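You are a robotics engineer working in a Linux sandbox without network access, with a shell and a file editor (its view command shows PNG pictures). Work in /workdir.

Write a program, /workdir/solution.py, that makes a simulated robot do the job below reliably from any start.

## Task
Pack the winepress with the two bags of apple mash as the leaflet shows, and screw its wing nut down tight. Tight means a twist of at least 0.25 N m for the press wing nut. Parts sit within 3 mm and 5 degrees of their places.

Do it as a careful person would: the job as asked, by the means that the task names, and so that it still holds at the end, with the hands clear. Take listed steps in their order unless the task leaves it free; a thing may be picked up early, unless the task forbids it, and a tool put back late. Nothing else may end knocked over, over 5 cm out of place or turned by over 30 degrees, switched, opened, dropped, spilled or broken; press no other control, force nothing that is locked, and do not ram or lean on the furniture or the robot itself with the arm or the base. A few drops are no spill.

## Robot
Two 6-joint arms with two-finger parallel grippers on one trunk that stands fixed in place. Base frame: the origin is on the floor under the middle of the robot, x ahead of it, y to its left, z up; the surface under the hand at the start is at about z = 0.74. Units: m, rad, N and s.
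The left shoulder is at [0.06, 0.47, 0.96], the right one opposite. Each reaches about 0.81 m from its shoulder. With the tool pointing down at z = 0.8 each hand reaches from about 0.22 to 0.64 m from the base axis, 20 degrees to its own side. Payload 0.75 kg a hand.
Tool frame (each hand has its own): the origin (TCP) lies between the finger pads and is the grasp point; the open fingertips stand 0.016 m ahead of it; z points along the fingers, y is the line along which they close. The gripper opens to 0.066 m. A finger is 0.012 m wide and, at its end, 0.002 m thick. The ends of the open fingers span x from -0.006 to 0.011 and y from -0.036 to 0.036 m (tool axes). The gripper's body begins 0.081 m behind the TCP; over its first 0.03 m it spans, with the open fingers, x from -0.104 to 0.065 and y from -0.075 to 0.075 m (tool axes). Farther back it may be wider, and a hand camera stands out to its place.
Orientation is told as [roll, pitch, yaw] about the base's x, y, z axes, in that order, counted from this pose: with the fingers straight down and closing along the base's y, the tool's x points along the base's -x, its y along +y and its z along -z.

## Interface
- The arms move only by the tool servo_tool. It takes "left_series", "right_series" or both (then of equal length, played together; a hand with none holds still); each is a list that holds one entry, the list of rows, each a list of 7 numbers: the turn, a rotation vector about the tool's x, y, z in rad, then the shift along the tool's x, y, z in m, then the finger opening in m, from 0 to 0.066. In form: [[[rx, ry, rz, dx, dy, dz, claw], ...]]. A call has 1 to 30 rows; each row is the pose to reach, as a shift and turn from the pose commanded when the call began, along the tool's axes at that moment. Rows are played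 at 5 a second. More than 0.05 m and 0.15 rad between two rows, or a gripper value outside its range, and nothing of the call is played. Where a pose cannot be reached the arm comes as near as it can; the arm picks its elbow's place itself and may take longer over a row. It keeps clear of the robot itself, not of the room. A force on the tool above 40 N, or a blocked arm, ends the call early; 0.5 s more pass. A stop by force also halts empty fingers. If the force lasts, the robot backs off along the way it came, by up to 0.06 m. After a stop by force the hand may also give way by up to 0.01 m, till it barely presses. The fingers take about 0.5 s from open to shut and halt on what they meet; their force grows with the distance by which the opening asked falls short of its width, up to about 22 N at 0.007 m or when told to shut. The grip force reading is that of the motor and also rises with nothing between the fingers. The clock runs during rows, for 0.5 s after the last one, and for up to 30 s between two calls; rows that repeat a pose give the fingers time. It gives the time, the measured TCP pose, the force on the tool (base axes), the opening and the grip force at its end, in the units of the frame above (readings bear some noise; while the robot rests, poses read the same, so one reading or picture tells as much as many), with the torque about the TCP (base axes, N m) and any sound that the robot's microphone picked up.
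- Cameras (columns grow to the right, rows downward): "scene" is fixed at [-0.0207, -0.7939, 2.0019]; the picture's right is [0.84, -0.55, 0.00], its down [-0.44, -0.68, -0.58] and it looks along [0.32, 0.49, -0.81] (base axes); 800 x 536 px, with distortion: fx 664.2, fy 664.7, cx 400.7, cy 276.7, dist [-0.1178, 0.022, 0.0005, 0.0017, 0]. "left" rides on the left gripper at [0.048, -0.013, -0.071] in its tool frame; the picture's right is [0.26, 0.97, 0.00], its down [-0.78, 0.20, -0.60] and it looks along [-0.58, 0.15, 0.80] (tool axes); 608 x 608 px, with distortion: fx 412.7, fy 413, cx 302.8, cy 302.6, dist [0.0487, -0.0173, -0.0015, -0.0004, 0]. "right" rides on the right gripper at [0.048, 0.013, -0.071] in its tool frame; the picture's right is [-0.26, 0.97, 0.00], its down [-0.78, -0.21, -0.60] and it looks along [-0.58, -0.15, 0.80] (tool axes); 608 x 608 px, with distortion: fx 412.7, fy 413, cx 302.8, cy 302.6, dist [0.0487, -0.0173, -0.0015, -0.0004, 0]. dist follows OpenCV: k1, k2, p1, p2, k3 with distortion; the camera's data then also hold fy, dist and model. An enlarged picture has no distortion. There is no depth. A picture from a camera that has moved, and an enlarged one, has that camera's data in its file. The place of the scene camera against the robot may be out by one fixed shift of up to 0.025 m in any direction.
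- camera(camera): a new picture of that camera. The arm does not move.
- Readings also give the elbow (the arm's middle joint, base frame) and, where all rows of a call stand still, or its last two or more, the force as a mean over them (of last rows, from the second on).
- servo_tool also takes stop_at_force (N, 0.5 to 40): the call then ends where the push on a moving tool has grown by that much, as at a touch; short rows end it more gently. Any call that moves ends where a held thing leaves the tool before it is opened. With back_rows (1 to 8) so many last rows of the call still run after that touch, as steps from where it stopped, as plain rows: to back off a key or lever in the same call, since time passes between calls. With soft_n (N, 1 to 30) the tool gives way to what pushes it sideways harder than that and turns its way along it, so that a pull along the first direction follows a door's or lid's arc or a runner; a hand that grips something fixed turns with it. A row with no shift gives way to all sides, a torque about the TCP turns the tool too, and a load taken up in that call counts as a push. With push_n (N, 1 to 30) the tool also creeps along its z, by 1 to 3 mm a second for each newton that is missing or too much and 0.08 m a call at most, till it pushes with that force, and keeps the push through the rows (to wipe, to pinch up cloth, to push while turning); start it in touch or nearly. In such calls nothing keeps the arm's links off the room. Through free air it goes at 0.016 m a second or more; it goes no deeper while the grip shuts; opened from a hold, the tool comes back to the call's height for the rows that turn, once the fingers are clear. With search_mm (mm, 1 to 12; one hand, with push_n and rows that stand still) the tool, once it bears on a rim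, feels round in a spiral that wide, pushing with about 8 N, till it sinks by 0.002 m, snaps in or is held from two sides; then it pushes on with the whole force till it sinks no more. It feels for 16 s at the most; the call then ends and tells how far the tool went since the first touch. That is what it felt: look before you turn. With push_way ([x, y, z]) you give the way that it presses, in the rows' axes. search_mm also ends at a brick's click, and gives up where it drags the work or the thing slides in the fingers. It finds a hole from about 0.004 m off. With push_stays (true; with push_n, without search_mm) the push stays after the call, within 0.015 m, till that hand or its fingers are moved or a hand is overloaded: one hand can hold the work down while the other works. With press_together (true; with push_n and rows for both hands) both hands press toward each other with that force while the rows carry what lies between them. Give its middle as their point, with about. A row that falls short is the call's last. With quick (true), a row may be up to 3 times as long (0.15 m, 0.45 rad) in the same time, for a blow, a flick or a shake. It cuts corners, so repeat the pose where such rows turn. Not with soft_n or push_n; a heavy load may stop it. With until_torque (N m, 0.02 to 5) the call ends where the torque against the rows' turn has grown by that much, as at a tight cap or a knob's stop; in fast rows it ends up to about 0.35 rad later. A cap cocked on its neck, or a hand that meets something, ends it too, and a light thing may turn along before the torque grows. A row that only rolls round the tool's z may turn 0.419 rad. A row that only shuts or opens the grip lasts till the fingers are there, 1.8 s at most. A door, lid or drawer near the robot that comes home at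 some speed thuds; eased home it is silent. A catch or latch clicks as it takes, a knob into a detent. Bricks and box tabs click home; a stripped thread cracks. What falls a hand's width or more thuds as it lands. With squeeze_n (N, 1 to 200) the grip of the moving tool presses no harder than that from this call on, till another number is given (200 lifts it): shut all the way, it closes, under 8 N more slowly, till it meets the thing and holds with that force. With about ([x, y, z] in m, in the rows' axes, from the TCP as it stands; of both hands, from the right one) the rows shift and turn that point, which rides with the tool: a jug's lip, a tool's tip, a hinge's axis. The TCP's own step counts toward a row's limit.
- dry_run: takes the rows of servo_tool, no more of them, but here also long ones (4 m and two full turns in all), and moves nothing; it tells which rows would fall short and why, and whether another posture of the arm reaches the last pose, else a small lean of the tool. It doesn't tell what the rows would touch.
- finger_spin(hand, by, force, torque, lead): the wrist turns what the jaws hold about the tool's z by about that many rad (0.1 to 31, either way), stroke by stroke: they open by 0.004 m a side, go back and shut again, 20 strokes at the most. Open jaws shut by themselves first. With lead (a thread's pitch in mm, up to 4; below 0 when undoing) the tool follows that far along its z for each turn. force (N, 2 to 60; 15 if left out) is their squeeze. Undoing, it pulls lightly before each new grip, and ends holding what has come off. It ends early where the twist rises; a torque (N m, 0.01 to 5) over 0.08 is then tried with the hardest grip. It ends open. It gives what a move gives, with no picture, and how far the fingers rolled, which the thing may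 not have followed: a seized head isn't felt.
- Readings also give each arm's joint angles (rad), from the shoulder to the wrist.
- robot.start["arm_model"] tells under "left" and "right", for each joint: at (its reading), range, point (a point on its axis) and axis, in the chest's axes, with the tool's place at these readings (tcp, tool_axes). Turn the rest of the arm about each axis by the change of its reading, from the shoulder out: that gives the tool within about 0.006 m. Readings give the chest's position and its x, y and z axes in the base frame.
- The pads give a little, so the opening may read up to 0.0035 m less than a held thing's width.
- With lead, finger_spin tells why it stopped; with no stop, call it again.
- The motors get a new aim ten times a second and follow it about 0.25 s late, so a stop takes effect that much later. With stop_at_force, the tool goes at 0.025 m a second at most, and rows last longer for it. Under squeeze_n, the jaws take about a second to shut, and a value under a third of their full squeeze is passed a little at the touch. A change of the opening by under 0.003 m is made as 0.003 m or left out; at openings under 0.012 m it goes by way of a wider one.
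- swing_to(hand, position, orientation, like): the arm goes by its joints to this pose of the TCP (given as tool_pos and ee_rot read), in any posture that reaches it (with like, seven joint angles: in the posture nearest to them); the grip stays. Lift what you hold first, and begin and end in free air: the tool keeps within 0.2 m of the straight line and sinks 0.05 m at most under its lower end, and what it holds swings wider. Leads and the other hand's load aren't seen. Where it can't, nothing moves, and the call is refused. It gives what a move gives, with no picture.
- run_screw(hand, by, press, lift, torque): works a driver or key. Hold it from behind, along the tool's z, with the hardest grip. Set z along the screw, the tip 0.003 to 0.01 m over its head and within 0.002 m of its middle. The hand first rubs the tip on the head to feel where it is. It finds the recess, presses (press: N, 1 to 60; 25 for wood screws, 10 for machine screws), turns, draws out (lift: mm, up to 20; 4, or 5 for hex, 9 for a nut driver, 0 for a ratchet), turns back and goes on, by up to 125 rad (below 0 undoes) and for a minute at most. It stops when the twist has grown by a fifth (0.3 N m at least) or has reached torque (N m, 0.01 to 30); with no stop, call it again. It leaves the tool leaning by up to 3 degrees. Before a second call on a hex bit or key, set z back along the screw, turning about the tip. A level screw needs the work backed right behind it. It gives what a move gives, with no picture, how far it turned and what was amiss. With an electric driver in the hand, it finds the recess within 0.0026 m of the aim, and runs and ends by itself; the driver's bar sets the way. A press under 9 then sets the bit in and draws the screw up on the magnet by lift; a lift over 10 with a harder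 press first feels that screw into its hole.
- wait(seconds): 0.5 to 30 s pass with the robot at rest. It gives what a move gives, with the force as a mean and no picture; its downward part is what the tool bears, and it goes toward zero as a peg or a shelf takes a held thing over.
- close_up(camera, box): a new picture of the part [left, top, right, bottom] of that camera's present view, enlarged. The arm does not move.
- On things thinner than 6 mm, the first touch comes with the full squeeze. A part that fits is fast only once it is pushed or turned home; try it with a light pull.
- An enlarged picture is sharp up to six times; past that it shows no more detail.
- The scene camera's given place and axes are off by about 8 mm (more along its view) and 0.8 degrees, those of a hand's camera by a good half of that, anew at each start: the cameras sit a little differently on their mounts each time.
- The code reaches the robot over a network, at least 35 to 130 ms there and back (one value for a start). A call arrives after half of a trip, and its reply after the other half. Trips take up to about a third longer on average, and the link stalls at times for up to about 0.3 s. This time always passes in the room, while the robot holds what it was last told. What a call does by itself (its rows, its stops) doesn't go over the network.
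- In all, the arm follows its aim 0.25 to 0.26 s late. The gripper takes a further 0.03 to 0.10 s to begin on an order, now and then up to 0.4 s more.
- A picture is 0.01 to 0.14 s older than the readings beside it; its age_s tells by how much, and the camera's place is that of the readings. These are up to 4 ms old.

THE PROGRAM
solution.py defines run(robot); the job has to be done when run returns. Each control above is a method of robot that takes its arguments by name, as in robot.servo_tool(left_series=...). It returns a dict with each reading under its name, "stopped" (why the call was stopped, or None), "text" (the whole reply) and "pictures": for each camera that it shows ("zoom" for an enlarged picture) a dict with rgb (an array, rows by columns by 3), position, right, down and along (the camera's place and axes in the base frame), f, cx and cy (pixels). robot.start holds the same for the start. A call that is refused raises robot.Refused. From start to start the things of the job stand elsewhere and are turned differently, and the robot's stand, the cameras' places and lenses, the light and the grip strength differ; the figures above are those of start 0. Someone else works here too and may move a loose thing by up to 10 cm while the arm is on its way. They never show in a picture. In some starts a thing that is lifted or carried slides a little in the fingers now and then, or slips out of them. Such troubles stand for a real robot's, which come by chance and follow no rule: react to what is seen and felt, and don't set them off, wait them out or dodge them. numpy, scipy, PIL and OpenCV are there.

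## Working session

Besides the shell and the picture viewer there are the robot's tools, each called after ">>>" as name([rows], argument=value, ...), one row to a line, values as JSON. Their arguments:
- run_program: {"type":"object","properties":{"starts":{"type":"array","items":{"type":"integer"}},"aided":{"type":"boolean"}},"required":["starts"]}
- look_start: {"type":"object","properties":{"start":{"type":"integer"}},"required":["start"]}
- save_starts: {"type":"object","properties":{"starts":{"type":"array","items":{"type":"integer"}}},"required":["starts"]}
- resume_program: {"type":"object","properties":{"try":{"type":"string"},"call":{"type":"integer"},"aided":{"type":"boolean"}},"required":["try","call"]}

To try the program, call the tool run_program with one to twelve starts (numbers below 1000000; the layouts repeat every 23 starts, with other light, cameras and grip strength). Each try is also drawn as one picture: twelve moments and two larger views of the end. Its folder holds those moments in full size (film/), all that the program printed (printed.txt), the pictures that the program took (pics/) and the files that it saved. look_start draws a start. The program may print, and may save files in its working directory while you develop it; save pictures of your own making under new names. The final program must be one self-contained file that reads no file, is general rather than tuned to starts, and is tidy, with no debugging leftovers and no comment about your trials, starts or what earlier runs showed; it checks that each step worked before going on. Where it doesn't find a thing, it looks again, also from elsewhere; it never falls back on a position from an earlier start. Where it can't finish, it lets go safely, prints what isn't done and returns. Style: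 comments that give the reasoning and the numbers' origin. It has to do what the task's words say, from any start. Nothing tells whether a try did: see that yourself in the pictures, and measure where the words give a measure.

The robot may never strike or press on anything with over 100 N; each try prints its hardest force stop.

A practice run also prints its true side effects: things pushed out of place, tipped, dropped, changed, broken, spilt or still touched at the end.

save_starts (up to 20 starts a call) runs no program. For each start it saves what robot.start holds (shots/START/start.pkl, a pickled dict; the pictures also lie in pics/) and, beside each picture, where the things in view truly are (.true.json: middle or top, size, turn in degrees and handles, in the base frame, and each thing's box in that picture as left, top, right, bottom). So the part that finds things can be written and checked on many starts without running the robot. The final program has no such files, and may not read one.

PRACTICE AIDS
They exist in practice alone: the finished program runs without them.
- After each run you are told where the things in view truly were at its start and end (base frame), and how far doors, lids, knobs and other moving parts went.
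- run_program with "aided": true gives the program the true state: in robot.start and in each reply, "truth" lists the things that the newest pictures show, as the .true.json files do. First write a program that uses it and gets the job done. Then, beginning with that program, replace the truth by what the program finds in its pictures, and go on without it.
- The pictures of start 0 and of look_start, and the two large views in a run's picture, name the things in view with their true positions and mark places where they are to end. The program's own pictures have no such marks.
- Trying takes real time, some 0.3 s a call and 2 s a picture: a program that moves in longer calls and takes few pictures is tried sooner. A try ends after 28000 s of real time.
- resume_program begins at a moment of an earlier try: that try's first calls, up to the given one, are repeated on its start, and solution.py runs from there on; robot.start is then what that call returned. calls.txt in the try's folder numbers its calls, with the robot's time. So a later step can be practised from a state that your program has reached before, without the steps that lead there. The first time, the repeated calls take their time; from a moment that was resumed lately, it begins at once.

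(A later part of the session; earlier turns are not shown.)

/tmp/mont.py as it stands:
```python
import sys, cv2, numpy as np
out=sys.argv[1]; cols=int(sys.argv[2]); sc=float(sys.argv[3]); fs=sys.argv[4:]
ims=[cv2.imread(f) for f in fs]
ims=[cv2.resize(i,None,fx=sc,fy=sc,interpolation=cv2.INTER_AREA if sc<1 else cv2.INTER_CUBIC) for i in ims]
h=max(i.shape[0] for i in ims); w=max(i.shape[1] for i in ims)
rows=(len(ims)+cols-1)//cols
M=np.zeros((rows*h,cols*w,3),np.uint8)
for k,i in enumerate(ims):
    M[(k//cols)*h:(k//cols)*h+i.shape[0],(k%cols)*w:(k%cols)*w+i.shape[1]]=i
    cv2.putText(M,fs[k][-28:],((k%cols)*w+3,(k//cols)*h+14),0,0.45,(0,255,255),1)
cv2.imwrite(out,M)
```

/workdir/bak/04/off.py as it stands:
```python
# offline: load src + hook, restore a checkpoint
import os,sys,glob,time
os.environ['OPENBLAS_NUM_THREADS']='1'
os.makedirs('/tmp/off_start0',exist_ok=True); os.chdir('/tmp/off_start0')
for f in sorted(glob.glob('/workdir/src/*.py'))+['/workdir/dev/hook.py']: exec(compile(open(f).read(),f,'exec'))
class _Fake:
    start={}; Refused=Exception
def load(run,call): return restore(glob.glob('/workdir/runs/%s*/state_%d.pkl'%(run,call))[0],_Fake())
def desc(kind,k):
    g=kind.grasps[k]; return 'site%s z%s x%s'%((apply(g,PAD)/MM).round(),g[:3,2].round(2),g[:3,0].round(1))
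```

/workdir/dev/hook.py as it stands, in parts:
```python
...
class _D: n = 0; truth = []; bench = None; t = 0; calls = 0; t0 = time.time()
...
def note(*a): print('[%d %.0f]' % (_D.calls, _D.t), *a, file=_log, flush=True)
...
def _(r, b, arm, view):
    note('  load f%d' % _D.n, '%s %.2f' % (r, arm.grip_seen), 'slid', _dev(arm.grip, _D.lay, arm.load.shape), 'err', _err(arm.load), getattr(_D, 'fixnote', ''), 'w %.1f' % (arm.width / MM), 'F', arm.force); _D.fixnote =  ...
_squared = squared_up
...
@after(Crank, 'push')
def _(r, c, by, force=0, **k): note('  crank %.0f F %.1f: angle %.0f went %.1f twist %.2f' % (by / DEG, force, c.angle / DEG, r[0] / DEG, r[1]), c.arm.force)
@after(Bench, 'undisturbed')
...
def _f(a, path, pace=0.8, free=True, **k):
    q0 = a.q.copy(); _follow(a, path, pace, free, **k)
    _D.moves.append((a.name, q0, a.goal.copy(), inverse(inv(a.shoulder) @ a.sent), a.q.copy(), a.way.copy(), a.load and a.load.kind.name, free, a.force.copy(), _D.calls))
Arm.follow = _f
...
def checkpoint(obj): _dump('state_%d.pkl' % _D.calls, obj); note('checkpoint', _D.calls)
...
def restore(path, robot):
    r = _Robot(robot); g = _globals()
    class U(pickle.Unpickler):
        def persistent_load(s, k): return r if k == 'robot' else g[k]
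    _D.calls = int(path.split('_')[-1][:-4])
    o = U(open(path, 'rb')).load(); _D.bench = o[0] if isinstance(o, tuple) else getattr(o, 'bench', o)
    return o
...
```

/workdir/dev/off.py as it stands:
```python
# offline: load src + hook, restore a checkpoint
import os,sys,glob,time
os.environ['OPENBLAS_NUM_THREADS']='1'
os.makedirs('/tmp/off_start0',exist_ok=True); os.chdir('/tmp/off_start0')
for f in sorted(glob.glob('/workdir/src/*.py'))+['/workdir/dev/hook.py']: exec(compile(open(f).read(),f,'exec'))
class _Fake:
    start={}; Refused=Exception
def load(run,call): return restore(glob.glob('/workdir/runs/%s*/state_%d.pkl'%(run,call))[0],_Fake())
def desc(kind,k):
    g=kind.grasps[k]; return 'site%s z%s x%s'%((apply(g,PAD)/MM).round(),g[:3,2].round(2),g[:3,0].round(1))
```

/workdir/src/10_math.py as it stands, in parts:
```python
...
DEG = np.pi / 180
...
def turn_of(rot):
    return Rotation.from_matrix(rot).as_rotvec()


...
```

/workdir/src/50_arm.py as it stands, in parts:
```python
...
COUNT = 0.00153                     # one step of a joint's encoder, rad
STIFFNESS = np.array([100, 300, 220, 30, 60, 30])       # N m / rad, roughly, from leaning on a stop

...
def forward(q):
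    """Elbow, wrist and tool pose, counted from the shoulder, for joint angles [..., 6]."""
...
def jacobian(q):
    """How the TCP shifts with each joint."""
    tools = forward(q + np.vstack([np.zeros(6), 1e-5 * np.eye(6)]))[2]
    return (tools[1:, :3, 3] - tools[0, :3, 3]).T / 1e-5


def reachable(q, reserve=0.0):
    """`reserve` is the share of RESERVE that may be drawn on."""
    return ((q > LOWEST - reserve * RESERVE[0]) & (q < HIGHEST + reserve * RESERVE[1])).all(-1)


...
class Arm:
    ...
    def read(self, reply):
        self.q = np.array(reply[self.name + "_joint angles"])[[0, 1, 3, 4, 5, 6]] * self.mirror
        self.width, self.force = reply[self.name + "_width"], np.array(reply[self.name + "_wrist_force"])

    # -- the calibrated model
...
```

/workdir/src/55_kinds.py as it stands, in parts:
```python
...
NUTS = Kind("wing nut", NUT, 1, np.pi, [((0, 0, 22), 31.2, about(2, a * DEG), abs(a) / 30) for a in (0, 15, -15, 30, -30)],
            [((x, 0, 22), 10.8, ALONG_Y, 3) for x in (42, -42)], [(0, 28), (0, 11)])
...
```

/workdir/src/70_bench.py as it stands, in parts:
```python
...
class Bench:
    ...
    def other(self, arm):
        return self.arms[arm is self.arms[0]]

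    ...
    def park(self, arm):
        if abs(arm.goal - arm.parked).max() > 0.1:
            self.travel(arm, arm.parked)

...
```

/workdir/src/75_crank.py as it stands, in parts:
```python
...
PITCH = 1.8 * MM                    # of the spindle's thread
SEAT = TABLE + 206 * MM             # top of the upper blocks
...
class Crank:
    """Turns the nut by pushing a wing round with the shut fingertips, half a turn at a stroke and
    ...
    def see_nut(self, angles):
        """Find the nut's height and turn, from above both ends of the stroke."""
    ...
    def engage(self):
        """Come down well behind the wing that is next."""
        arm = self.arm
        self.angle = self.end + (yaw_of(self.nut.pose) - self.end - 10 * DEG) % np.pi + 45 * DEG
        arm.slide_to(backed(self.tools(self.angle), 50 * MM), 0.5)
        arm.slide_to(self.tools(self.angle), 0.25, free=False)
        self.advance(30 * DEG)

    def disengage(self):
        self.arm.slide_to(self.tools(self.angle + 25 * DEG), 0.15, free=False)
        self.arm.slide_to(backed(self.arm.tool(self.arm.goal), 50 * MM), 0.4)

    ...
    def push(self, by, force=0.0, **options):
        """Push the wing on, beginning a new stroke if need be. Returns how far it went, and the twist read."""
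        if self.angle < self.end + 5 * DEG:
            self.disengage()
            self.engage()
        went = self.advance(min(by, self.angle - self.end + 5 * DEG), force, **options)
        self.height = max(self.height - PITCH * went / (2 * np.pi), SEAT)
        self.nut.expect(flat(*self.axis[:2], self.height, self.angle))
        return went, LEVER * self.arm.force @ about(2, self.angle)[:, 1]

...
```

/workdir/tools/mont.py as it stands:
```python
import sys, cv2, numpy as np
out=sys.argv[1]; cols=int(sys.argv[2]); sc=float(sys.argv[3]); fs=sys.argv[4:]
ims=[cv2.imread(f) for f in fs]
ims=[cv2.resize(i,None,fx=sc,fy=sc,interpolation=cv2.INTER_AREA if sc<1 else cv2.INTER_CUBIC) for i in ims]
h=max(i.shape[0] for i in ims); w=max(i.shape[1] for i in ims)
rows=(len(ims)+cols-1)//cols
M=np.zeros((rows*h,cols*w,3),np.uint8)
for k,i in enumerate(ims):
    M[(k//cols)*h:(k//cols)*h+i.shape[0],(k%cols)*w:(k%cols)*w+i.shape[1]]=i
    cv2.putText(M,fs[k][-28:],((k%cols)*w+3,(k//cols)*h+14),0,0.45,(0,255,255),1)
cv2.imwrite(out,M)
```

```bash
cd /workdir && for d in runs/01[89]_* runs/020_start{9,14,16,17} runs/021_start10*; do if grep -q crank $d/log.txt; then echo "$d $(grep 'NUT' $d/log.txt | tail -1 | cut -c1-80)"; grep crank $d/log.txt | tail -4 | cut -c12-120; python3 dev/hist.py $(basename $d) | tail -1 | cut -c1-150; fi; done 2>&1
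```

```text
runs/018_start2 [812 1097] NUT push 24 at [-1.22 -9.1   1.95] force [  6.99 -18.91  -2.6 ] [([0.
 crank right [ 0.25  0.23 -0.94] [-0.68 -0.64 -0.34] []
   756 [-] bag1(2 -2|0) bas0(0.5 0|0) pin1(0 0.5|0) boa0(-1.5 -2|-1) blo1(0 0|-1) blo0(1 0|1) bag0(-1 2|1) bas1(1.5 0|0) pin0(1 -0.5|-1) boa1(1.5 1|0)
runs/019_start1 [997 1358] NUT f424 right lean 28 276 0.85 z 207.7 yaw 46 [(0.946, 45.0, 0)]
  crank 6 F 9.0: angle -2108 went 1.3 twist 0.36 [-7.8  3.9  0.2]
  crank 6 F 10.5: angle -2111 went 3.0 twist 0.40 [-7.5  5.9  2.7]
  crank 6 F 12.0: angle -2111 went 0.5 twist 0.46 [-11.2   4.   -0.3]
  crank 6 F 13.5: angle -2112 went 1.0 twist 0.54 [-9.8  8.3  2.2]
   995 [-] bag1(2 1|0) blo0(2 2|-1) blo1(1 1|0) blo0(2 1|0) blo1(1 1|-1)
runs/019_start6 [1099 1482] NUT f512 right lean 32 187 0.82 z 207.1 yaw 32 [(0.946, -148.0, 0)]
   crank 6 F 10.5: angle -2129 went 0.5 twist 0.43 [-1.4 11.   8.4]
   crank 6 F 12.0: angle -2129 went 0.3 twist 0.42 [-9.9  5.6  6. ]
   crank 6 F 13.5: angle -2131 went 1.5 twist 0.46 [-8.6  7.8  4.9]
   crank 6 F 15.0: angle -2132 went 1.5 twist 0.55 [-5.2 12.1 10.2]
   1097 [-] boa0(3.5 2|1) blo0(3 0|0) blo0(0 0|-2) boa1(2.5 2|-1) blo1(1 2|-1) blo1(-1 1|-1)
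runs/020_start9 [1183 1780] NUT f640 right lean 32 421 0.95 z 206.0 yaw 35 [(0.946, 35.0, 0)]
   crank 6 F 10.5: angle 223 went 0.0 twist 0.39 [ 7.4 -5.8  9.2]
   crank 6 F 12.0: angle 221 went 1.2 twist 0.39 [ 8.6 -4.8  8.4]
   crank 6 F 13.5: angle 219 went 2.0 twist 0.47 [ 7.  -8.7  8.5]
   crank 6 F 15.0: angle 220 went -0.3 twist 0.52 [  6.5 -10.6   9.8]
   1181 [-] boa1(2.5 1|0) blo0(0 1|0) blo1(1 0|-1) blo1(1 2|0) blo0(0 1|0)
runs/020_start14 [1064 1568] NUT f434 right lean 24 420 0.91 z 205.6 yaw 44 [(0.946, -136.0, 0)]
   crank 6 F 7.5: angle 234 went 2.0 twist 0.35 [11.7  1.9  2.2]
   crank 6 F 9.0: angle 232 went 2.5 twist 0.41 [12.6  0.1  2.8]
   crank 6 F 10.5: angle 230 went 1.3 twist 0.43 [12.8 -0.4  0.6]
   crank 6 F 12.0: angle 229 went 1.5 twist 0.52 [10.  -7.4  8.8]
   1062 [-] blo1(0 0|0) blo0(-1 0|-1)
runs/020_start16 [1151 1705] NUT f549 left lean 40 456 0.93 z 206.3 yaw 44 [(0.946, 43.0, 0)]
   crank 6 F 1.5: angle 61 went 2.2 twist 0.36 [-6.7  5.5  0.6]
   crank 6 F 3.0: angle 58 went 3.3 twist 0.45 [-8.   7.2 -0.5]
   crank 6 F 4.5: angle 55 went 3.3 twist 0.51 [-9.6  7.6 -0.3]
   crank 6 F 6.0: angle 52 went 3.3 twist 0.69 [-13.3   9.8  -0.9]
   1149 [-] blo1(-1 2|-1) blo1(0 0|-1) boa1(-0.5 1|-3)
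runs/020_start17 [1103 1644] NUT f472 right lean 24 385 0.88 z 206.4 yaw 91 [(0.946, 90.0, 0)]
   crank 6 F 0.0: angle 116 went 4.0 twist 0.38 [-6.3 -7.8  0.2]
   crank 6 F 0.0: angle 110 went 6.0 twist 0.46 [ -7.8 -10.5   0.1]
   crank 6 F 0.0: angle 106 went 3.5 twist 0.53 [-10.1 -10.4   0.8]
   crank 6 F 1.5: angle 104 went 2.5 twist 0.68 [-13.7 -12.6   1.1]
   1101 [-] blo0(2 0|-1) blo0(1 -1|0) blo1(-1 1|-1)
runs/021_start100 [1337 1985] NUT f705 right lean 20 402 0.90 z 205.8 yaw 44 [(0.946, 44.0, 0)]
   crank 6 F 7.5: angle 232 went 1.5 twist 0.35 [10.1 -0.6 -1.1]
   crank 6 F 9.0: angle 231 went 1.3 twist 0.46 [14.5  0.6  0.6]
   crank 6 F 10.5: angle 230 went 0.8 twist 0.44 [ 9.3 -5.2  5.3]
   crank 6 F 12.0: angle 230 went 0.0 twist 0.53 [ 9.4 -8.5  6.9]
   1335 [-] boa1(0.5 0|0) blo1(0 1|-1) blo0(-1 -1|-2) boa0(0.5 -1|0) blo1(0 -1|-1) blo0(2 -1|-1)
runs/021_start102 [1253 1928] NUT f697 right lean 16 407 0.91 z 205.9 yaw 28 [(0.946, 28.0, 0)]
   crank 6 F 7.5: angle 213 went 2.8 twist 0.22 [11.4  1.3  3.2]
   crank 6 F 9.0: angle 211 went 2.0 twist 0.37 [ 2.8 -8.5  9.4]
   crank 6 F 10.5: angle 211 went 0.0 twist 0.44 [  2.9 -10.6  12.9]
   crank 6 F 12.0: angle 211 went 0.8 twist 0.50 [  1.6 -13.    9.3]
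   1251 [-] bag0(-1 -3|2) blo0(0 0|-1) blo1(-1 0|-2) boa0(-1.5 0|-1) blo1(0 4|-3) blo0(-1 -1|-1)
runs/021_start103 [1078 1624] NUT f493 right lean 12 462 0.87 z 206.3 yaw 64 [(0.946, 64.0, 0)]
   crank 6 F 1.5: angle 255 went 3.0 twist 0.35 [10.   5.   0.2]
   crank 6 F 3.0: angle 252 went 2.5 twist 0.42 [11.9  4.2  0.8]
   crank 6 F 4.5: angle 250 went 2.0 twist 0.49 [13.8  3.9  0.6]
   crank 6 F 6.0: angle 248 went 1.7 twist 0.56 [16.2  4.6  0.5]
   1076 [-] boa0(0.5 1|-1) blo0(1 0|0) boa1(0.5 1|1)
runs/021_start104 [1288 2132] NUT f622 right lean 24 377 0.89 z 205.6 yaw 27 [(0.946, 27.0, 0)]
   crank 6 F 9.0: angle 216 went 2.5 twist 0.35 [ 3.4 -7.8 10.1]
   crank 6 F 10.5: angle 215 went 0.5 twist 0.42 [ 5.3 -8.5  8.2]
   crank 6 F 12.0: angle 213 went 2.3 twist 0.45 [ 6.  -8.8  7.2]
   crank 6 F 13.5: angle 213 went 0.0 twist 0.51 [  4.8 -11.3  11. ]
   1286 [-] boa1(0.5 1|0) blo1(1 2|-1) blo1(-1 1|0) boa0(0.5 -1|0) blo0(0 -1|-2)
```

```bash
cd /workdir && python3 tools/mont.py v/a.png 3 0.8 runs/021_start102/f0348.jpg runs/021_start102/f0353.jpg runs/021_start102/f0358.jpg runs/021_start102/f0289.jpg runs/021_start102/f0294.jpg runs/021_start102/f0697.jpg
```

```text
(no output)
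```

View /workdir/v/a.png

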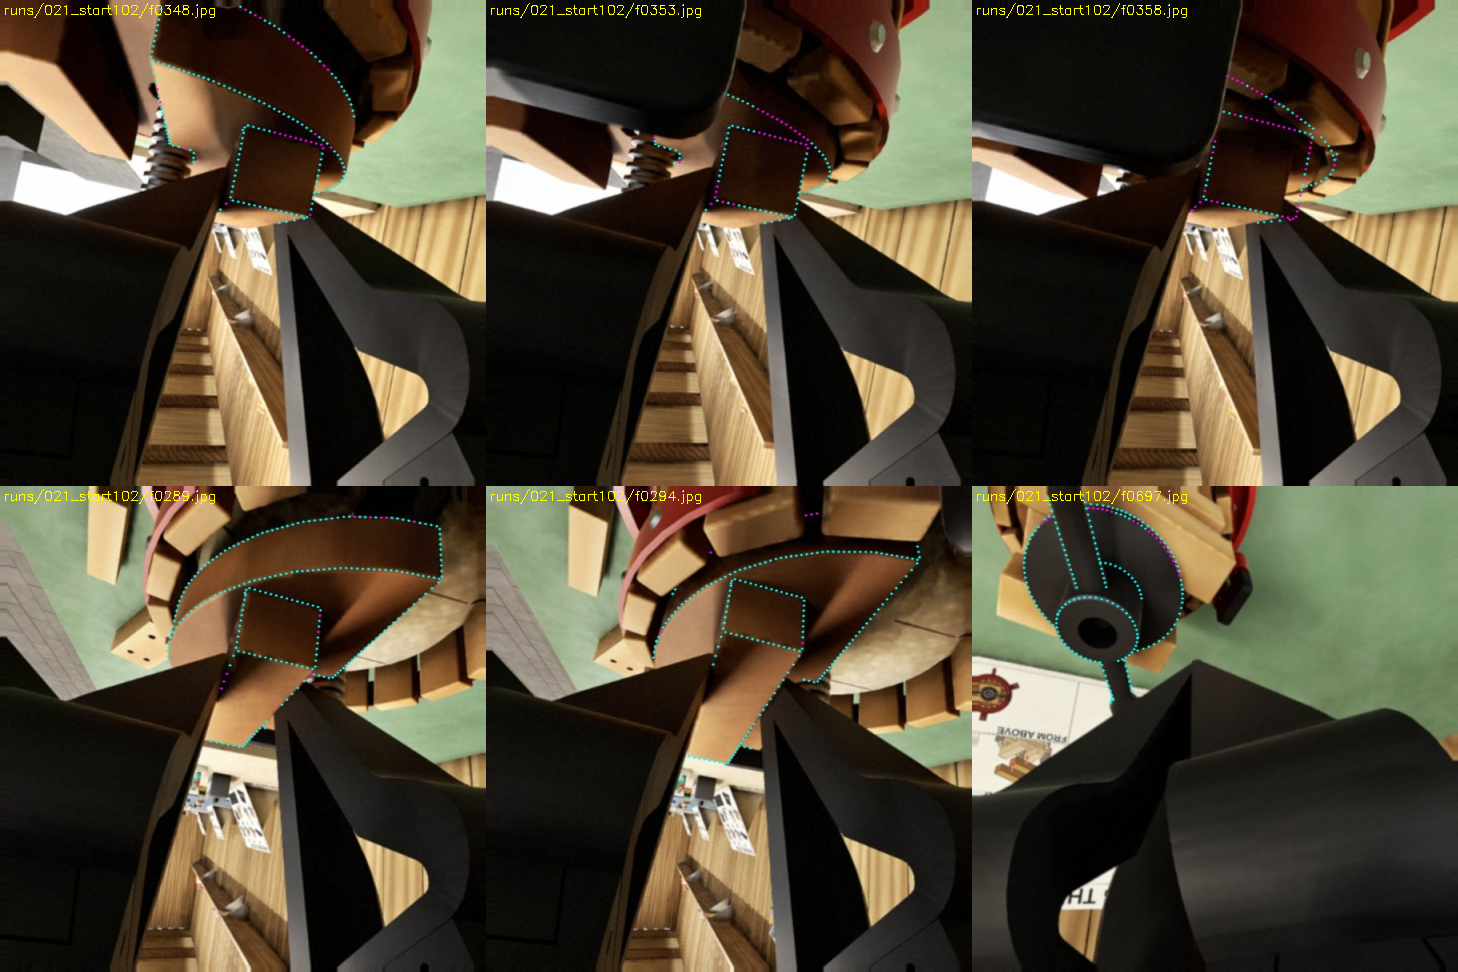

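```bash
cd /workdir && ls runs/021_start102 | grep -v "^f0\|^e0\|^state_\|^exam_"; tail -8 runs/021_start102/calls.txt | cut -c1-200; python3 - <<'EOF'
import pickle,sys
exec(open('/workdir/dev/off.py').read())
V,_=pickle.load(open('/workdir/runs/021_start102/views.pkl','rb'))
for t in V[-1]['truth']:
    if 'nut' in t['name'] or 'wine' in t['name'] or 'press' == t['name']: print(t)
print(set(t['name'] for v in V for t in v['truth']))
EOF
```

```text
calls.txt
film
film.png
log.txt
moves.pkl
pics
printed.txt
solution.py
views.pkl
1249 1925.1 s servo_tool
1250 1926.5 s servo_tool
1251 1926.6 s camera
1252 1928.5 s servo_tool
1253 1928.6 s camera
1254 1931.1 s servo_tool
1255 1934.5 s servo_tool
1256 1934.5 s camera
{'name': 'press wing nut', 'centre': [0.45, -0.1, 0.963], 'size': [0.122, 0.065, 0.034], 'yaw': 28.0, 'tilt': 0, 'foot_top_z': [0.946, 0.98]}
{'leaflet', 'pin holder', 'press block', 'locking pin', 'press board', 'basket half', 'apple mash bag', 'press wing nut'}
```

```bash
cd /workdir && cat src/65_plan.py src/60_room.py
```

```text
# ---------------------------------------------------------------- choosing grasps

LOOK = 70 * MM                      # the hand looks at a part from this far back along its fingers
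LIFT = 18 * MM
ROOMY, NARROW = 14 * MM, 5 * MM     # how much wider than a part the fingers open, with and without room


def backed(tools, by):
    return tools @ flat(z=-by)


def strain(arm, tools, reserve=0.0):
    """What it costs the arm to take up all of these poses [pose, grasp]: nothing well inside its
    range, more with a nearly straight elbow or wrist, where friction tells most, and inf beyond."""
    q = arm.joints(np.array(tools))
    cost = (np.maximum(1.1 - q[..., 2], 0) / 0.4) ** 2 + (np.maximum(0.6 - q[..., 4], 0) / 0.35) ** 2
    cost += (np.maximum(0.8 - q[..., 2], 0) / 0.12) ** 2
    cost += (np.maximum(abs(q[..., 5]) - 2.6, 0) / 0.3) ** 2 + (np.maximum(q[..., 4] - 1.8, 0) / 0.3) ** 2
    steady = abs(np.diff(q, axis=0)).max(-1).max(0) < 1.5
    return np.where(reachable(q, reserve).all(0) & steady, cost.max(0), np.inf)


def tightness(gap):
    return np.inf if gap < 0 else 4 * max(1 - gap / (5 * MM), 0) ** 2 + 6 * (gap < SNUG)


def lift_of(kind):
    return LIFT + (24 * MM if kind is PINS else 0)      # a pin's prongs have to leave their holes


def leaning(tools, most):
    """What it costs that the hand leans: its camera then sees less, and the part pivots sooner."""
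    lean = np.arccos(np.clip(-tools[..., 2, 2], -1, 1))
    return np.where(lean < most, 0.7 * (lean / (40 * DEG)) ** 2, np.inf)


def pick_strain(arm, kind, tools):
    return strain(arm, [backed(tools, LOOK), tools, shifted(tools, lift_of(kind) * UP)]) + leaning(tools, 90 * DEG)


def place_strain(arm, place, turned_by, grasps, reserve=0.0):
    tools = [place.target(turned_by, out, up) @ grasps for out, up in (*place.kind.way, (0, 0))]
    twists = (15 * DEG, 30 * DEG, 45 * DEG) if place.kind is NUTS else ()       # to start its thread
    tools += [place.target(turned_by - twist) @ grasps for twist in twists]
    return strain(arm, tools + [backed(tools[-1], LOOK)], reserve) + leaning(tools[0], (62 + 12 * reserve) * DEG)


def reach_gap(room, kind, at, grasp, opening):
    """The least gap as open fingers go to or come from a part at this pose."""
    q = room.arm.joints(np.array([backed(at @ grasp, by) for by in (0, 0.012, 0.03, 0.05, LOOK)]))
    return room.clearance(q, min(opening, WIDE_OPEN), between_fingers=[Body(kind.shape, at)], far=6 * MM).min()


def place_gap(room, place, turned_by, grasp, width):
    kind = place.kind
    tools = np.array([place.target(turned_by, out, up) @ grasp for out, up in (*kind.way, (0, 0))])
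    gap = room.clearance(between(room.arm.joints(tools), 0.04), width, far=6 * MM).min()
    return gap if gap < -2 * MM else min(gap, reach_gap(room, kind, place.target(turned_by), grasp, width + NARROW))


def cheapest(offers, surcharge, tries=150):
    """The (cost, offer) with the least sum of its known cost and a surcharge that is slow to work out."""
    best = np.inf, None
    for cost, *offer in sorted(offers, key=lambda o: o[0])[:tries]:
        if cost >= best[0]:
            break
        best = min(best, (cost + surcharge(*offer), offer), key=lambda b: b[0])
    return best


class Planner:
    """Weighs the ways of bringing one of some things to one of some places."""

    def __init__(self, bench, things, places):
        self.bench, self.things, self.places, self.kind = bench, things, places, places[0].kind
        self.place_cost, self.pick_cost = lru_cache(None)(self.place_cost), lru_cache(None)(self.pick_cost)
        # For each arm and grasp that can serve a place: (cost, arm, grasp's number, place, turn).
        self.endings, self.meant = [], None
        for arm in bench.arms:
            for place in places:
                for turned_by in place.turns:
                    costs = self.kind.costs + place_strain(arm, place, turned_by, self.kind.grasps)
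                    self.endings += [(costs[k], arm, k, place, turned_by) for k in np.flatnonzero((costs < np.inf) & self.kind.true)]

    def place_cost(self, arm, k, place, turned_by):
        room = self.bench.room(arm, [t for t in self.things if t.place is place or t is arm.load])
        return tightness(place_gap(room, place, turned_by, self.kind.grasps[k], self.kind.widths[k]))

    def pick_cost(self, arm, k, thing):
        room, kind = self.bench.room(arm, [thing]), self.kind
        return tightness(reach_gap(room, kind, thing.pose, kind.grasps[k], kind.widths[k] + NARROW + 2 * MM))

    def pick(self, patient):
        """(arm, grasp's number, thing): for one move if that is cheap, else for the first of two,
        between which the part is set down nearer to the press or changes hands. The part and its
        place are chosen so that the next part can still reach the other place."""
        kind = self.kind
        strains = {(arm, thing): np.where(kind.usual | (not thing.upright), pick_strain(arm, kind, thing.pose @ kind.grasps), np.inf)
                   for arm in self.bench.arms for thing in self.things}

        def surcharge(arm, k, thing, place, turned_by):
            cost = self.place_cost(arm, k, place, turned_by)
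            return cost if cost == np.inf else cost + self.pick_cost(arm, k, thing)

        taken = {thing.place for thing in self.things}
        moves = {(thing, place): cheapest([(cost + 0.5 * strains[arm, thing][k], arm, k, thing, place, turned_by)
                                           for cost, arm, k, to, turned_by in self.endings if to is place], surcharge, tries=250)
                 for thing in self.things for place in self.places if thing.place is place or place not in taken and not thing.place}
        cheap = {pair: cost for pair, (cost, _) in moves.items() if cost < (np.inf if patient else 12)}
        if cheap:
            pair = min(cheap, key=lambda pair: 1.1 * cheap[pair] + min([20] + [cheap[p] for p in cheap if not {*p} & {*pair}]))
            self.meant = pair[1]
            return moves[pair][1][:3]
        resting = np.min([leaning(pose(rot=rest) @ kind.grasps, 70 * DEG) for rest in kind.rests], 0).clip(0, 5)
        offers = [(kind.costs[k] + resting[k] + 0.5 * costs[k], arm, k, thing)
                  for (arm, thing), costs in strains.items() for k in np.flatnonzero(costs < np.inf)]
        return cheapest(offers, self.pick_cost, tries=600)[1]

    def place(self, arm):
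        """(place, turn) for the part as it now lies in the hand, or None."""
        grasp, room = inv(arm.grip), self.bench.room(arm, [arm.load])
        taken = {thing.place for thing in self.things if thing is not arm.load}
        offers = [(place_strain(arm, place, turned_by, grasp[None], 0.6)[0] + 5 * (place is not self.meant), place, turned_by)
                  for place in self.places if place not in taken for turned_by in place.turns]
        return cheapest(offers, lambda place, turned_by: tightness(place_gap(room, place, turned_by, grasp, arm.width) + 2 * MM))[1]

    def free_spots(self, arm, attitude):
        """Poses on the table, with their costs, at which this hand can set its load down in that attitude."""
        kind, area = self.kind, self.bench.area
        x, y, yaw = (v.ravel() for v in np.meshgrid(np.arange(area[0] + 0.04, 0.66, 0.02), np.arange(-0.45, 0.45, 0.02),
                                                    np.arange(24) * 15 * DEG))
        # Where the fingertips reach lower than the part, it is let go that much above the table.
        tips = np.vstack([apply(tip.pose, tip.shape.corners) for tip in arm.fingers(inv(arm.grip), FINGER_TIPS, width=arm.width + ROOMY)])
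        foot = np.r_[(attitude @ kind.shape.middle)[:2], min((kind.shape.corners @ attitude[2]).min(), (tips @ attitude[2]).min() - 3 * MM)]
        poses = pose(np.c_[x, y, np.full(x.size, TABLE)], about(2, yaw)) @ pose(-foot, attitude)
        costs = pick_strain(arm, kind, poses @ inv(arm.grip))
        costs += 2 * norm(poses[:, :2, 3] - arm.load.pose[:2, 3]) + 3 * norm(poses[:, :2, 3] - self.bench.press.pose[:2, 3])
        poses, costs = poses[costs < np.inf], costs[costs < np.inf]
        for points in (kind.shape.cloud(30 * MM)[::4], kind.shape.cloud(14 * MM)):
            spread = carry(poses, points)
            free = (spread[..., 0].min(1) > area[0] + 0.02) & (gaps_to(spread, self.bench.bodies([arm.load]), 0.012) > 0.01)
            poses, costs = poses[free], costs[free]
        # There has to be room above too: under the dish a part would fit, but not the hand.
        roomy = norm(carry(poses, kind.shape.middle[None])[:, 0, :2] - self.bench.press.pose[:2, 3]) > 0.13
        return poses[roomy], costs[roomy]

    def stopover(self, arm, attitude):
        """A free spot where the held part can be set down and taken up again for its place. Failing
        that, the one most easily reached, from where it can be moved on once more; or None."""
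        kind, room, (poses, down) = self.kind, self.bench.room(arm), self.free_spots(arm, attitude)

        @lru_cache(None)
        def set_down(n):
            return tightness(reach_gap(room, kind, poses[n], inv(arm.grip), arm.width + ROOMY))

        def surcharge(n, taker, k):
            if set_down(n) == np.inf:
                return np.inf
            opening = kind.widths[k] + ROOMY
            return set_down(n) + tightness(reach_gap(self.bench.room(taker, [arm.load]), kind, poses[n], kind.grasps[k], opening))

        onward, served = [], 0
        for cost, taker, k, place, turned_by in sorted(self.endings, key=lambda ending: ending[0]):
            if served == 20 or attitude[2, 2] > 0.9 and not kind.usual[k] or not len(poses):
                continue
            costs = cost + down + pick_strain(taker, kind, poses @ kind.grasps[k])
            if (costs < np.inf).any() and self.place_cost(taker, k, place, turned_by) < np.inf:
                costs += self.place_cost(taker, k, place, turned_by)
                onward += [(costs[n], n, taker, k) for n in np.argsort(costs)[:120:4] if costs[n] < np.inf]
                served += 1
        nearer = [(down[n], n) for n in np.argsort(down)[::7]]
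        offer = cheapest(onward, surcharge, tries=400)[1] or cheapest(nearer, set_down, tries=400)[1]
        return offer and poses[offer[0]]

    def meeting(self, giver):
        """(pose in mid-air, grasp's number) for the other hand to take the part over, or None.
        Best is a grasp with which it can go on to a place; else one with which it can stand it up."""
        kind, taker, chance = self.kind, self.bench.other(giver), np.random.default_rng(0)
        spots = chance.uniform((0.24, -0.12, TABLE + 0.16), (0.5, 0.12, TABLE + 0.5), (12000, 3))
        given = pose(spots, Rotation.from_quat(chance.normal(size=(len(spots), 4))).as_matrix())
        giving = strain(giver, [given, backed(given, LOOK)]) + 5 * (spots[:, 2] - TABLE)
        given, giving = given[giving < np.inf], giving[giving < np.inf]
        poses, onward = given @ giver.grip, np.where(kind.usual & kind.true, kind.costs + 12, np.inf)
        for cost, arm, k, place, turned_by in sorted(self.endings, key=lambda ending: ending[0])[:300]:
            if arm is taker and kind.usual[k]:
                onward[k] = min(onward[k], cost + self.place_cost(arm, k, place, turned_by))
        onward += leaning(kind.grasps, 90 * DEG)

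        def surcharge(n, k):
            cost = 0
            for arm, grasp, width, other, tool in ((taker, kind.grasps[k], kind.widths[k], giver, given[n]),
                                                   (giver, inv(giver.grip), giver.width, taker, poses[n] @ kind.grasps[k])):
                hand = other.bodies(other.joints(tool), kind.widths[k] if other is taker else None)
                room = Room(arm, self.bench.bodies([giver.load]) + hand, self.bench.area)
                cost += 2 * tightness(reach_gap(room, kind, poses[n], grasp, width + NARROW + 2 * MM) - MM)
            return cost

        offers = []
        for k in np.flatnonzero(onward < np.inf):
            taken = poses @ kind.grasps[k]
            costs = onward[k] + giving + strain(taker, [backed(taken, LOOK), taken])
            offers += [(costs[n], n, k) for n in np.argsort(costs)[:9:4] if costs[n] < np.inf]
        offer = cheapest(offers, surcharge, tries=600)[1]
        return offer and (poses[offer[0]], offer[1])


# ---------------------------------------------------------------- keeping clear

WIDE = 16 * MM                      # berth on the way from one spot to another
SNUG = 1.2 * MM                     # least gap beside a finger that pictures guide
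LEVERS = np.array([0.5, 0.5, 0.35, 0.15, 0.2, 0.08])    # roughly how far the hand goes for each joint's radian


def to_segment(points, a, b):
    along = b - a
    share = ((points - a) * along).sum(-1, keepdims=True) / ((along * along).sum(-1, keepdims=True) + 1e-12)
    return norm(points - a - np.clip(share, 0, 1) * along)


def carry(tools, points):
    return (points @ np.swapaxes(tools[:, :3, :3], 1, 2) + tools[:, None, :3, 3]).astype(np.float32)


def gaps_to(points, bodies, far):
    """For points [pose, point, xyz]: each pose's least distance from the bodies, up to `far`."""
    gap, centres = np.full(points.shape[:2], far), points.mean(1)
    spans = norm(points - centres[:, None]).max(1)
    for body in bodies:
        shape = body.shape
        close = np.flatnonzero(norm(centres - apply(body.pose, shape.middle)) < spans + shape.radius + far)
        local = (points[close] - body.pose[:3, 3].astype(np.float32)) @ body.pose[:3, :3].astype(np.float32)
        rows, columns = np.nonzero((abs(local - shape.middle) < shape.half + far).all(2))
        for part in (slice(k, k + 8000) for k in range(0, len(rows), 8000)):
            cells = close[rows[part]], columns[part]
            gap[cells] = np.minimum(gap[cells], shape.distance(local[rows[part], columns[part]]))
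    return gap.min(1)


class Room:
    """Everything that one arm must not touch: bodies, the table, the walls and the robot itself."""

    def __init__(self, arm, bodies, area):
        self.arm, self.bodies, self.area = arm, bodies, area

    def gaps(self, points, bodies, far):
        x, y, z = np.moveaxis(points, -1, 0)
        # Walls stand behind and to the left of the table; the robot's plinth is 0.09 higher than it.
        room = np.minimum.reduce([z - TABLE, self.area[1] - x, np.maximum(self.area[3] + 0.02 - y, 0.2 - x),
                                  np.maximum(z - TABLE - 0.09, x - 0.2)])
        return np.minimum(room.min(1), gaps_to(points, bodies, far))

    def clearance(self, q, opening, grip=None, shape=None, between_fingers=(), fine=True, far=WIDE + 2 * MM):
        """The least gap for each posture. The hand's body and the arm, which pictures don't guide,
        count as fatter than they are. `shape` rides in the hand at the pose `grip`."""
        arm, spacing = self.arm, (4 if fine else 9) * MM
        elbow, wrist, tools = forward(q + arm.errors[:6])
        elbow, wrist, tools = apply(arm.base, elbow), apply(arm.base, wrist), arm.base @ tools
        points = [part[side].cloud(step_size) + (0, side * opening / 2, 0) for side in (1, -1)
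                  for part, step_size in ((FINGER_TIPS, spacing), (FINGERS, 2 * spacing))]
        if shape is not None:
            points.append(apply(grip, shape.cloud(9 * MM)))
        limbs = np.stack([*np.linspace(elbow, wrist, 9), wrist + 0.04 * tools[:, :3, 2]], 1)
        everything = self.bodies + list(between_fingers)
        fingers = carry(tools, np.vstack(points))
        gap = [self.gaps(fingers, self.bodies, far), np.where(gaps_to(fingers, between_fingers, MM) > 0, far, -far),
               self.gaps(carry(tools, arm.palm.cloud(14 * MM)), everything, far + 6 * MM) - 6 * MM,
               self.gaps(limbs.astype(np.float32), everything, far + 0.042) - 0.042]
        hand = carry(tools, np.vstack([arm.palm.cloud(30 * MM), *(p[::6] for p in points)]))
        shoulder = arm.base[:3, 3]
        for a, b, radius in ((shoulder - 0.2 * UP, shoulder, 0.09), (shoulder, elbow[:, None], 0.05)):
            gap.append(to_segment(hand, a, b).min(1) - radius)
        # The housing behind the hand swings close to the forearm; that gap is known well.
        housing = carry(tools, arm.palm.pieces[2])
        gap.append(np.where(to_segment(housing, elbow[:, None], wrist[:, None]).min(1) > 0.036, far, -far))
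        return np.min(gap, 0)

    def waypoints(self, ends, count, chance):
        """Postures near either end or on the way between: the hand raised, drawn aside and turned.
        Most of them keep upright what is upright at the ends."""
        share = np.clip(chance.uniform(-0.8, 1.8, (count, 1)), 0, 1)
        q, ups = ends[0] + share * (ends[1] - ends[0]), self.arm.tool(ends)[:, 2, :3]
        tools = self.arm.tool(q)
        up = np.einsum("nij,nj->ni", tools[:, :3, :3], unit(ups[0] + share * (ups[1] - ups[0])))
        shifts = chance.normal(0, 0.4, (count, 3)) + 0.7 * UP - 0.3 * tools[:, :3, 2]
        shifts[::4, 2] = 0                      # for a way out from under something
        shifts *= 0.02 + 0.26 * chance.random((count, 1)) ** 2
        swings = chance.normal(0, 1.5, (count, 3)) * norm(shifts)[:, None] * (chance.random((count, 3)) ** 3 + UP)
        rots = (Rotation.from_rotvec(swings) * Rotation.from_rotvec(np.cross(up, UP))).as_matrix() @ tools[:, :3, :3]
        others = self.arm.joints(pose(tools[:, :3, 3] + shifts, rots))
        return others[reachable(others) & (abs(others - q).max(1) < 1.3)]

    def nearby(self, path, count, size, chance):
        """Postures scattered about a path, most of them lower than it."""
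        fine = between(path, 0.02)
        tools = self.arm.tool(fine[chance.integers(len(fine), size=count)])
        swings = Rotation.from_rotvec(chance.normal(0, size, (count, 3)) * (1, 1, 4)).as_matrix()
        others = self.arm.joints(pose(tools[:, :3, 3] + size * (chance.normal(0, 0.7, (count, 3)) - 0.6 * UP), swings @ tools[:, :3, :3]))
        return others[reachable(others)]

    def leg_costs(self, nodes):
        """For each two nodes, of which the first two are the ends: the length of the leg between them.
        With a load it counts the more, the more that tips and the farther it would fall."""
        arm, lengths = self.arm, norm((nodes[:, None] - nodes) * LEVERS)
        if not arm.load:
            return lengths + 0.03
        risk, ups = 1, arm.tool(nodes[:2])[:, 2, :3]
        for share in (0.12, 0.37):
            tools = arm.tool(nodes[:, None] + share * (nodes - nodes[:, None]))
            x, _, z = np.moveaxis((tools @ np.r_[apply(arm.grip, arm.load.shape.middle), 1])[..., :3], -1, 0)
            part = (norm(tools[..., 2, :3] - ups.mean(0)) / (12 * DEG)) ** 2
            part += (z - TABLE) / 0.04 * (1 + 4 * np.exp(np.minimum(self.area[0] - x, 0.03) / 0.04))
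            risk = risk + (part + part.T) / 4
        return lengths * risk / 4 + 0.04

    def route(self, goal, berth=WIDE):
        """Straight legs in joint space from the arm's present goal to another."""
        arm, ends, chance = self.arm, np.array([self.arm.goal, goal]), np.random.default_rng(0)
        load = (arm.grip, arm.load.shape) if arm.load else (None, None)
        opening, end_tools = arm.width if arm.load else arm.opening, arm.tool(ends)
        end_gaps = self.clearance(ends, opening, *load, fine=False, far=berth)
        end_gaps = np.minimum(end_gaps - MM, 0.6 * end_gaps)

        def clear(q):
            # Near either end the gap need only grow from what it is there. Elsewhere empty
            # fingers stay above the tallest loose part, wherever that may have been put.
            tools = arm.tool(q)
            away = norm(tools[:, None, :3, 3] - end_tools[:, :3, 3]) + 0.06 * norm(norm(tools[:, None, :3, :3] - end_tools[:, :3, :3]))
            floor = np.minimum((end_tools[:, 2, 3] - 0.004 + 0.3 * away).min(1), TABLE + 0.12)
            good = tools[:, 2, 3] > (TABLE if arm.load else floor)
            need = np.minimum((end_gaps + 0.12 * away).min(1), berth)
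            for part in np.array_split(np.flatnonzero(good), good.sum() // 64 + 1) if good.any() else ():
                good[part] = self.clearance(q[part], opening, *load, fine=False, far=berth + 2 * MM) >= need[part]
            return good

        def cheapest_way(nodes, tries):
            """(cost, path) through the nodes. A leg is checked only once the best way uses it,
            and a snag on it also counts against the legs near it."""
            @lru_cache(None)
            def snag(a, b):
                for spacing in (0.15, 0.025):
                    leg = between(nodes[[a, b]], spacing)
                    hits = leg[~clear(leg)]
                    if len(hits):
                        return hits[len(hits) // 2]

            nodes = np.vstack([ends, nodes[clear(nodes)]])
            plain = self.leg_costs(nodes)
            cost = plain.copy()
            for _ in range(tries):
                before, stops = dijkstra(cost, indices=0, return_predecessors=True)[1], [1]
                while stops[0] > 0:
                    stops.insert(0, before[stops[0]])
                if stops[0] < 0:
                    break
                leg = next((leg for leg in zip(stops, stops[1:]) if snag(*leg) is not None), None)
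                if leg is None:
                    return plain[stops[:-1], stops[1:]].sum(), nodes[stops]
                miss = to_segment(snag(*leg) * LEVERS, nodes[:, None] * LEVERS, nodes * LEVERS)
                cost += 0.3 * np.exp(-(miss / 0.03) ** 2)
                cost[leg] = np.inf
            return np.inf, None

        for count in (100, 250, 400, 400):
            best = cheapest_way(self.waypoints(ends, count, chance), count // 2)
            if best[0] < np.inf:
                for size in (0.06, 0.04, 0.025) if arm.load else ():
                    other = cheapest_way(np.vstack([best[1][1:-1], self.nearby(best[1], 150, size, chance)]), 30)
                    best = min(best, other, key=lambda way: way[0])
                return best[1][1:]
            berth *= 1 if count < 400 else 0.6
        raise Trouble(f"no clear way for the {arm.name} arm")
```

```bash
cd /workdir && mkdir -p bak/07 && cp src/* dev/hook.py bak/07/ && grep -n "jacobian" src/*.py && cat tools/ed.py tools/build.py && ls runs/021_start102/state_* | tail -30 | xargs -n1 basename | sort -t_ -k2 -n | tail -4; cat src/10_math.py | sed -n 1,86p
```

```text
src/50_arm.py:42:def jacobian(q):
src/75_crank.py:74:        arm.follow(path + jacobian(path[-1]).T @ about(2, before - by) @ (0, -force, 0) / STIFFNESS, 0.2, free=False, **options)
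import glob
def _p(path): return path if '/' in path else glob.glob('/workdir/src/'+path+'*')[0]
def sub(path, old, new, count=1):
    s=open(_p(path)).read(); assert old in s,(path,old); open(_p(path),'w').write(s.replace(old,new,count))
def cut(path, start, end, new):
    s=open(_p(path)).read(); i=s.index(start); j=s.index(end,i+1) if end else len(s); open(_p(path),'w').write(s[:i]+new+s[j:])
"""build.py [dev file ...]: concatenates src/*.py (and development hooks) into solution.py"""
import glob,sys
open('/workdir/solution.py','w').write(''.join(open(f).read() for f in sorted(glob.glob('/workdir/src/*.py'))+sys.argv[1:]))
state_979.pkl
state_1016.pkl
state_1022.pkl
state_1071.pkl
from functools import lru_cache

import cv2
import numpy as np
from scipy import ndimage
from scipy.optimize import least_squares
from scipy.sparse.csgraph import dijkstra
from scipy.spatial import ConvexHull
from scipy.spatial.transform import Rotation

MM = 1e-3
DEG = np.pi / 180
TABLE = 0.74                        # height of the work top, from the task sheet
UP = np.array([0.0, 0.0, 1.0])


# ---------------------------------------------------------------- poses (4 x 4 matrices)

def turn(vector):
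    return cv2.Rodrigues(np.asarray(vector, float))[0]


def turn_of(rot):
    return Rotation.from_matrix(rot).as_rotvec()


def about(axis, angle):
    """Rotations about x, y or z (axis 0, 1, 2) for an array of angles."""
    out, i, j = np.zeros(np.shape(angle) + (3, 3)), (axis + 1) % 3, (axis + 2) % 3
    out[..., axis, axis] = 1
    out[..., i, i] = out[..., j, j] = np.cos(angle)
    out[..., j, i], out[..., i, j] = np.sin(angle), -np.sin(angle)
    return out


def pose(at=(0, 0, 0), rot=np.eye(3)):
    out = np.zeros(np.shape(at)[:-1] + (4, 4))
    out[..., :3, :3], out[..., :3, 3], out[..., 3, 3] = rot, at, 1
    return out


def flat(x=0.0, y=0.0, z=0.0, yaw=0.0):
    return pose((x, y, z), about(2, yaw))


def inv(t):
    return pose(-t[:3, :3].T @ t[:3, 3], t[:3, :3].T)


def apply(t, points):
    return np.asarray(points) @ t[:3, :3].T + t[:3, 3]


def step(six):
    """The pose for a shift (first three numbers) and a rotation vector (last three)."""
    return pose(six[:3], turn(six[3:]))


def step_of(t):
    return np.r_[t[:3, 3], turn_of(t[:3, :3])]


def shifted(t, by):
    return pose(t[..., :3, 3] + by, t[..., :3, :3])


def yaw_of(t):
    return np.arctan2(t[1, 0] - t[0, 1], t[0, 0] + t[1, 1])


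def wrap(angle, period=2 * np.pi):
    return (angle + period / 2) % period - period / 2


def norm(v):
    return np.linalg.norm(v, axis=-1)


def unit(v):
    return v / np.maximum(norm(v), 1e-12)[..., None]


def square(axes):
    """The rotation nearest to three rounded axes."""
    u, _, v = np.linalg.svd(np.array(axes, float).T)
    return u @ v
```

```bash
cd /workdir && python3 - <<'EOF'
import sys; sys.path.insert(0,'/workdir/tools'); from ed import *
cut('50','def jacobian(q):','def reachable','''def jacobian(q):
    """How the TCP shifts (three rows) and the tool turns (three more) with each joint."""
    tools = forward(q + np.vstack([np.zeros(6), 1e-5 * np.eye(6)]))[2]
    return np.c_[tools[1:, :3, 3] - tools[0, :3, 3], turn_of(tools[1:, :3, :3] @ tools[0, :3, :3].T)].T / 1e-5


''')
sub('50','''        self.width, self.force = reply[self.name + "_width"], np.array(reply[self.name + "_wrist_force"])
''','''        self.width, self.wrench = reply[self.name + "_width"], np.r_[reply[self.name + "_wrist_force"], reply[self.name + "_torque"]]

    def force(self):
        """The force on the fingertips. The reading is mostly the friction of shoulder and elbow, so
        it is taken back to the joints' torques, and those with the least friction are believed most."""
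        levers = jacobian(self.q) / FRICTION
        return np.linalg.lstsq(levers[:3].T, levers.T @ self.wrench, rcond=None)[0]
''')
sub('50','''STIFFNESS = np''','''FRICTION = np.array([0.4, 3.5, 1.8, 0.15, 0.27, 0.1])   # N m: how far each joint's torque may read wrong
STIFFNESS = np''')
sub('75','jacobian(path[-1]).T','jacobian(path[-1])[:3].T')
sub('75','self.arm.force @','self.arm.force() @')
s=open('dev/hook.py').read().replace("arm.force)","arm.wrench[:3])").replace("a.force.copy()","a.wrench.copy()").replace("c.arm.force)","c.arm.wrench, c.arm.force())")
s=s.replace("c.arm.wrench[:3])","c.arm.wrench, c.arm.force())")
open('dev/hook.py','w').write(s)
EOF
grep -n "force\|wrench" dev/hook.py | cut -c1-200
cat > dev/crankx.py <<'EOF'
# crank experiment
def _blocks():
    b=_D.bench; b.robot.camera(camera='right'); tr=list(_D.truth); b.robot.camera(camera='scene'); tr+=_D.truth
    return sorted({(round(t['centre'][2]*1000),round(t['centre'][0]*1000),round(t['centre'][1]*1000),t['yaw'],t['name'][6:9]) for t in tr if t['name'] in('press block','press wing nut')})
def run(robot):
    o=restore(open('/workdir/dev/resume.txt').read().strip(),robot)
    for a in o.bench.arms: a.wrench=np.zeros(6)
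    if isinstance(o,Packer):
        c=Crank(o.bench,next(t for t in o.bench.things if t.kind is NUTS)); c.bench.park(c.bench.other(c.arm)); c.arm.opening=0; c.see_nut((0,np.pi)); c.engage()
        while c.height>SEAT+1.2*PITCH: c.idle.append((c.angle,c.push(40*DEG,stop_at_force=15)[1]))
        note(_blocks()); checkpoint(c)
    else: c=o
    force=0
    for k in range(240):
        went,twist=c.push(6*DEG,force)
        if force>0 or k%5==0: note(_blocks())
        force=force+1.5 if went<3.5*DEG else max(force-1.5*(went>6*DEG),0)
        if force>21: break
    c.disengage(); note(_blocks())
EOF
echo /workdir/runs/021_start102/state_1071.pkl > dev/resume.txt; python3 tools/build.py dev/hook.py dev/crankx.py
```

```text
114:    note('  load f%d' % _D.n, '%s %.2f' % (r, arm.grip_seen), 'slid', _dev(arm.grip, _D.lay, arm.load.shape), 'err', _err(arm.load), getattr(_D, 'fixnote', ''), 'w %.1f' % (arm.width / MM), 'F', a
130:def _(r, c, by, force=0, **k): note('  crank %.0f F %.1f: angle %.0f went %.1f twist %.2f' % (by / DEG, force, c.angle / DEG, r[0] / DEG, r[1]), c.arm.wrench, c.arm.force())
144:    _D.moves.append((a.name, q0, a.goal.copy(), inverse(inv(a.shoulder) @ a.sent), a.q.copy(), a.way.copy(), a.load and a.load.kind.name, free, a.wrench.copy(), _D.calls))
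```

>>> resume_program(try="021_start102", call=1071, aided=true)

```text
start 102: the program crashed; ended at 1630 s after 8 calls; force stops 0; side effects: none; picture: runs/022_start102/film.png
truly, at the start (base frame, m): apple mash bag middle [0.308, -0.018, 0.774], turned -134.0 degrees; basket half middle [0.603, 0.026, 0.785], turned -88.0 degrees; locking pin middle [0.36, -0.329, 0.768], turned -121.0 degrees; press board middle [0.327, 0.204, 0.755], turned -131.0 degrees; press block middle [0.417, -0.472, 0.751], turned 3.0 degrees; press block middle [0.379, -0.538, 0.751], turned 23.0 degrees; apple mash bag middle [0.462, 0.156, 0.774], turned 132.0 degrees; basket half middle [0.579, -0.236, 0.785], turned 93.0 degrees; locking pin middle [0.333, -0.373, 0.768], turned -121.0 degrees; press board middle [0.555, 0.276, 0.755], turned 28.0 degrees; press block middle [0.558, -0.473, 0.751], turned 27.0 degrees; press block middle [0.318, -0.221, 0.751], turned 77.0 degrees; press wing nut middle [0.456, -0.309, 0.757], turned -81.0 degrees; pin holder middle [0.346, -0.351, 0.755], turned -121.0 degrees
truly, at the end (base frame, m): apple mash bag middle [0.48, -0.102, 0.838], turned -88.0 degrees; basket half middle [0.487, -0.101, 0.841], turned -90.0 degrees; locking pin middle [0.451, -0.025, 0.884], turned 89.0 degrees; press board middle [0.422, -0.1, 0.887], turned 90.0 degrees; press block middle [0.45, -0.072, 0.913], turned 180.0 degrees; press block middle [0.45, -0.128, 0.913], turned -180.0 degrees; apple mash bag middle [0.419, -0.101, 0.838], turned 90.0 degrees; basket half middle [0.416, -0.101, 0.841], turned 90.0 degrees; locking pin middle [0.451, -0.176, 0.884], turned 89.0 degrees; press board middle [0.477,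 -0.1, 0.887], turned -90.0 degrees; press block middle [0.422, -0.099, 0.935], turned 90.0 degrees; press block middle [0.477, -0.1, 0.935], turned 90.0 degrees; press wing nut middle [0.45, -0.1, 0.973], turned -75.0 degrees; pin holder middle [0.346, -0.351, 0.755], turned -121.0 degrees; leaflet middle [0.81, -0.077, 0.873], turned -81.0 degrees
Traceback (most recent call last):
  File "solution.py", line 2592, in run
    while c.height>SEAT+1.2*PITCH: c.idle.append((c.angle,c.push(40*DEG,stop_at_force=15)[1]))
                                                          ~~~~~~^^^^^^^^^^^^^^^^^^^^^^^^^
  File "solution.py", line 2393, in wrapped
    r = orig(*a, **k); f(r, *a, **k); return r
  File "solution.py", line 1973, in push
    return went, LEVER * self.arm.force() @ about(2, self.angle)[:, 1]
                         ~~~~~~~~~~~~~~^^
TypeError: 'numpy.ndarray' object is not callable
```

```bash
cd /workdir && sed -i 's/for a in o.bench.arms: a.wrench=np.zeros(6)/pass/' dev/crankx.py && python3 - <<'EOF'
import sys; sys.path.insert(0,'/workdir/tools'); from ed import *
sub('dev/hook.py',"    return o\n_D.views","    for a in _D.bench.arms: a.__dict__.pop('force', None); a.__dict__.setdefault('wrench', np.zeros(6))\n    return o\n_D.views")
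EOF
python3 tools/build.py dev/hook.py dev/crankx.py; cat dev/resume.txt
```

```text
/workdir/runs/021_start102/state_1071.pkl
```

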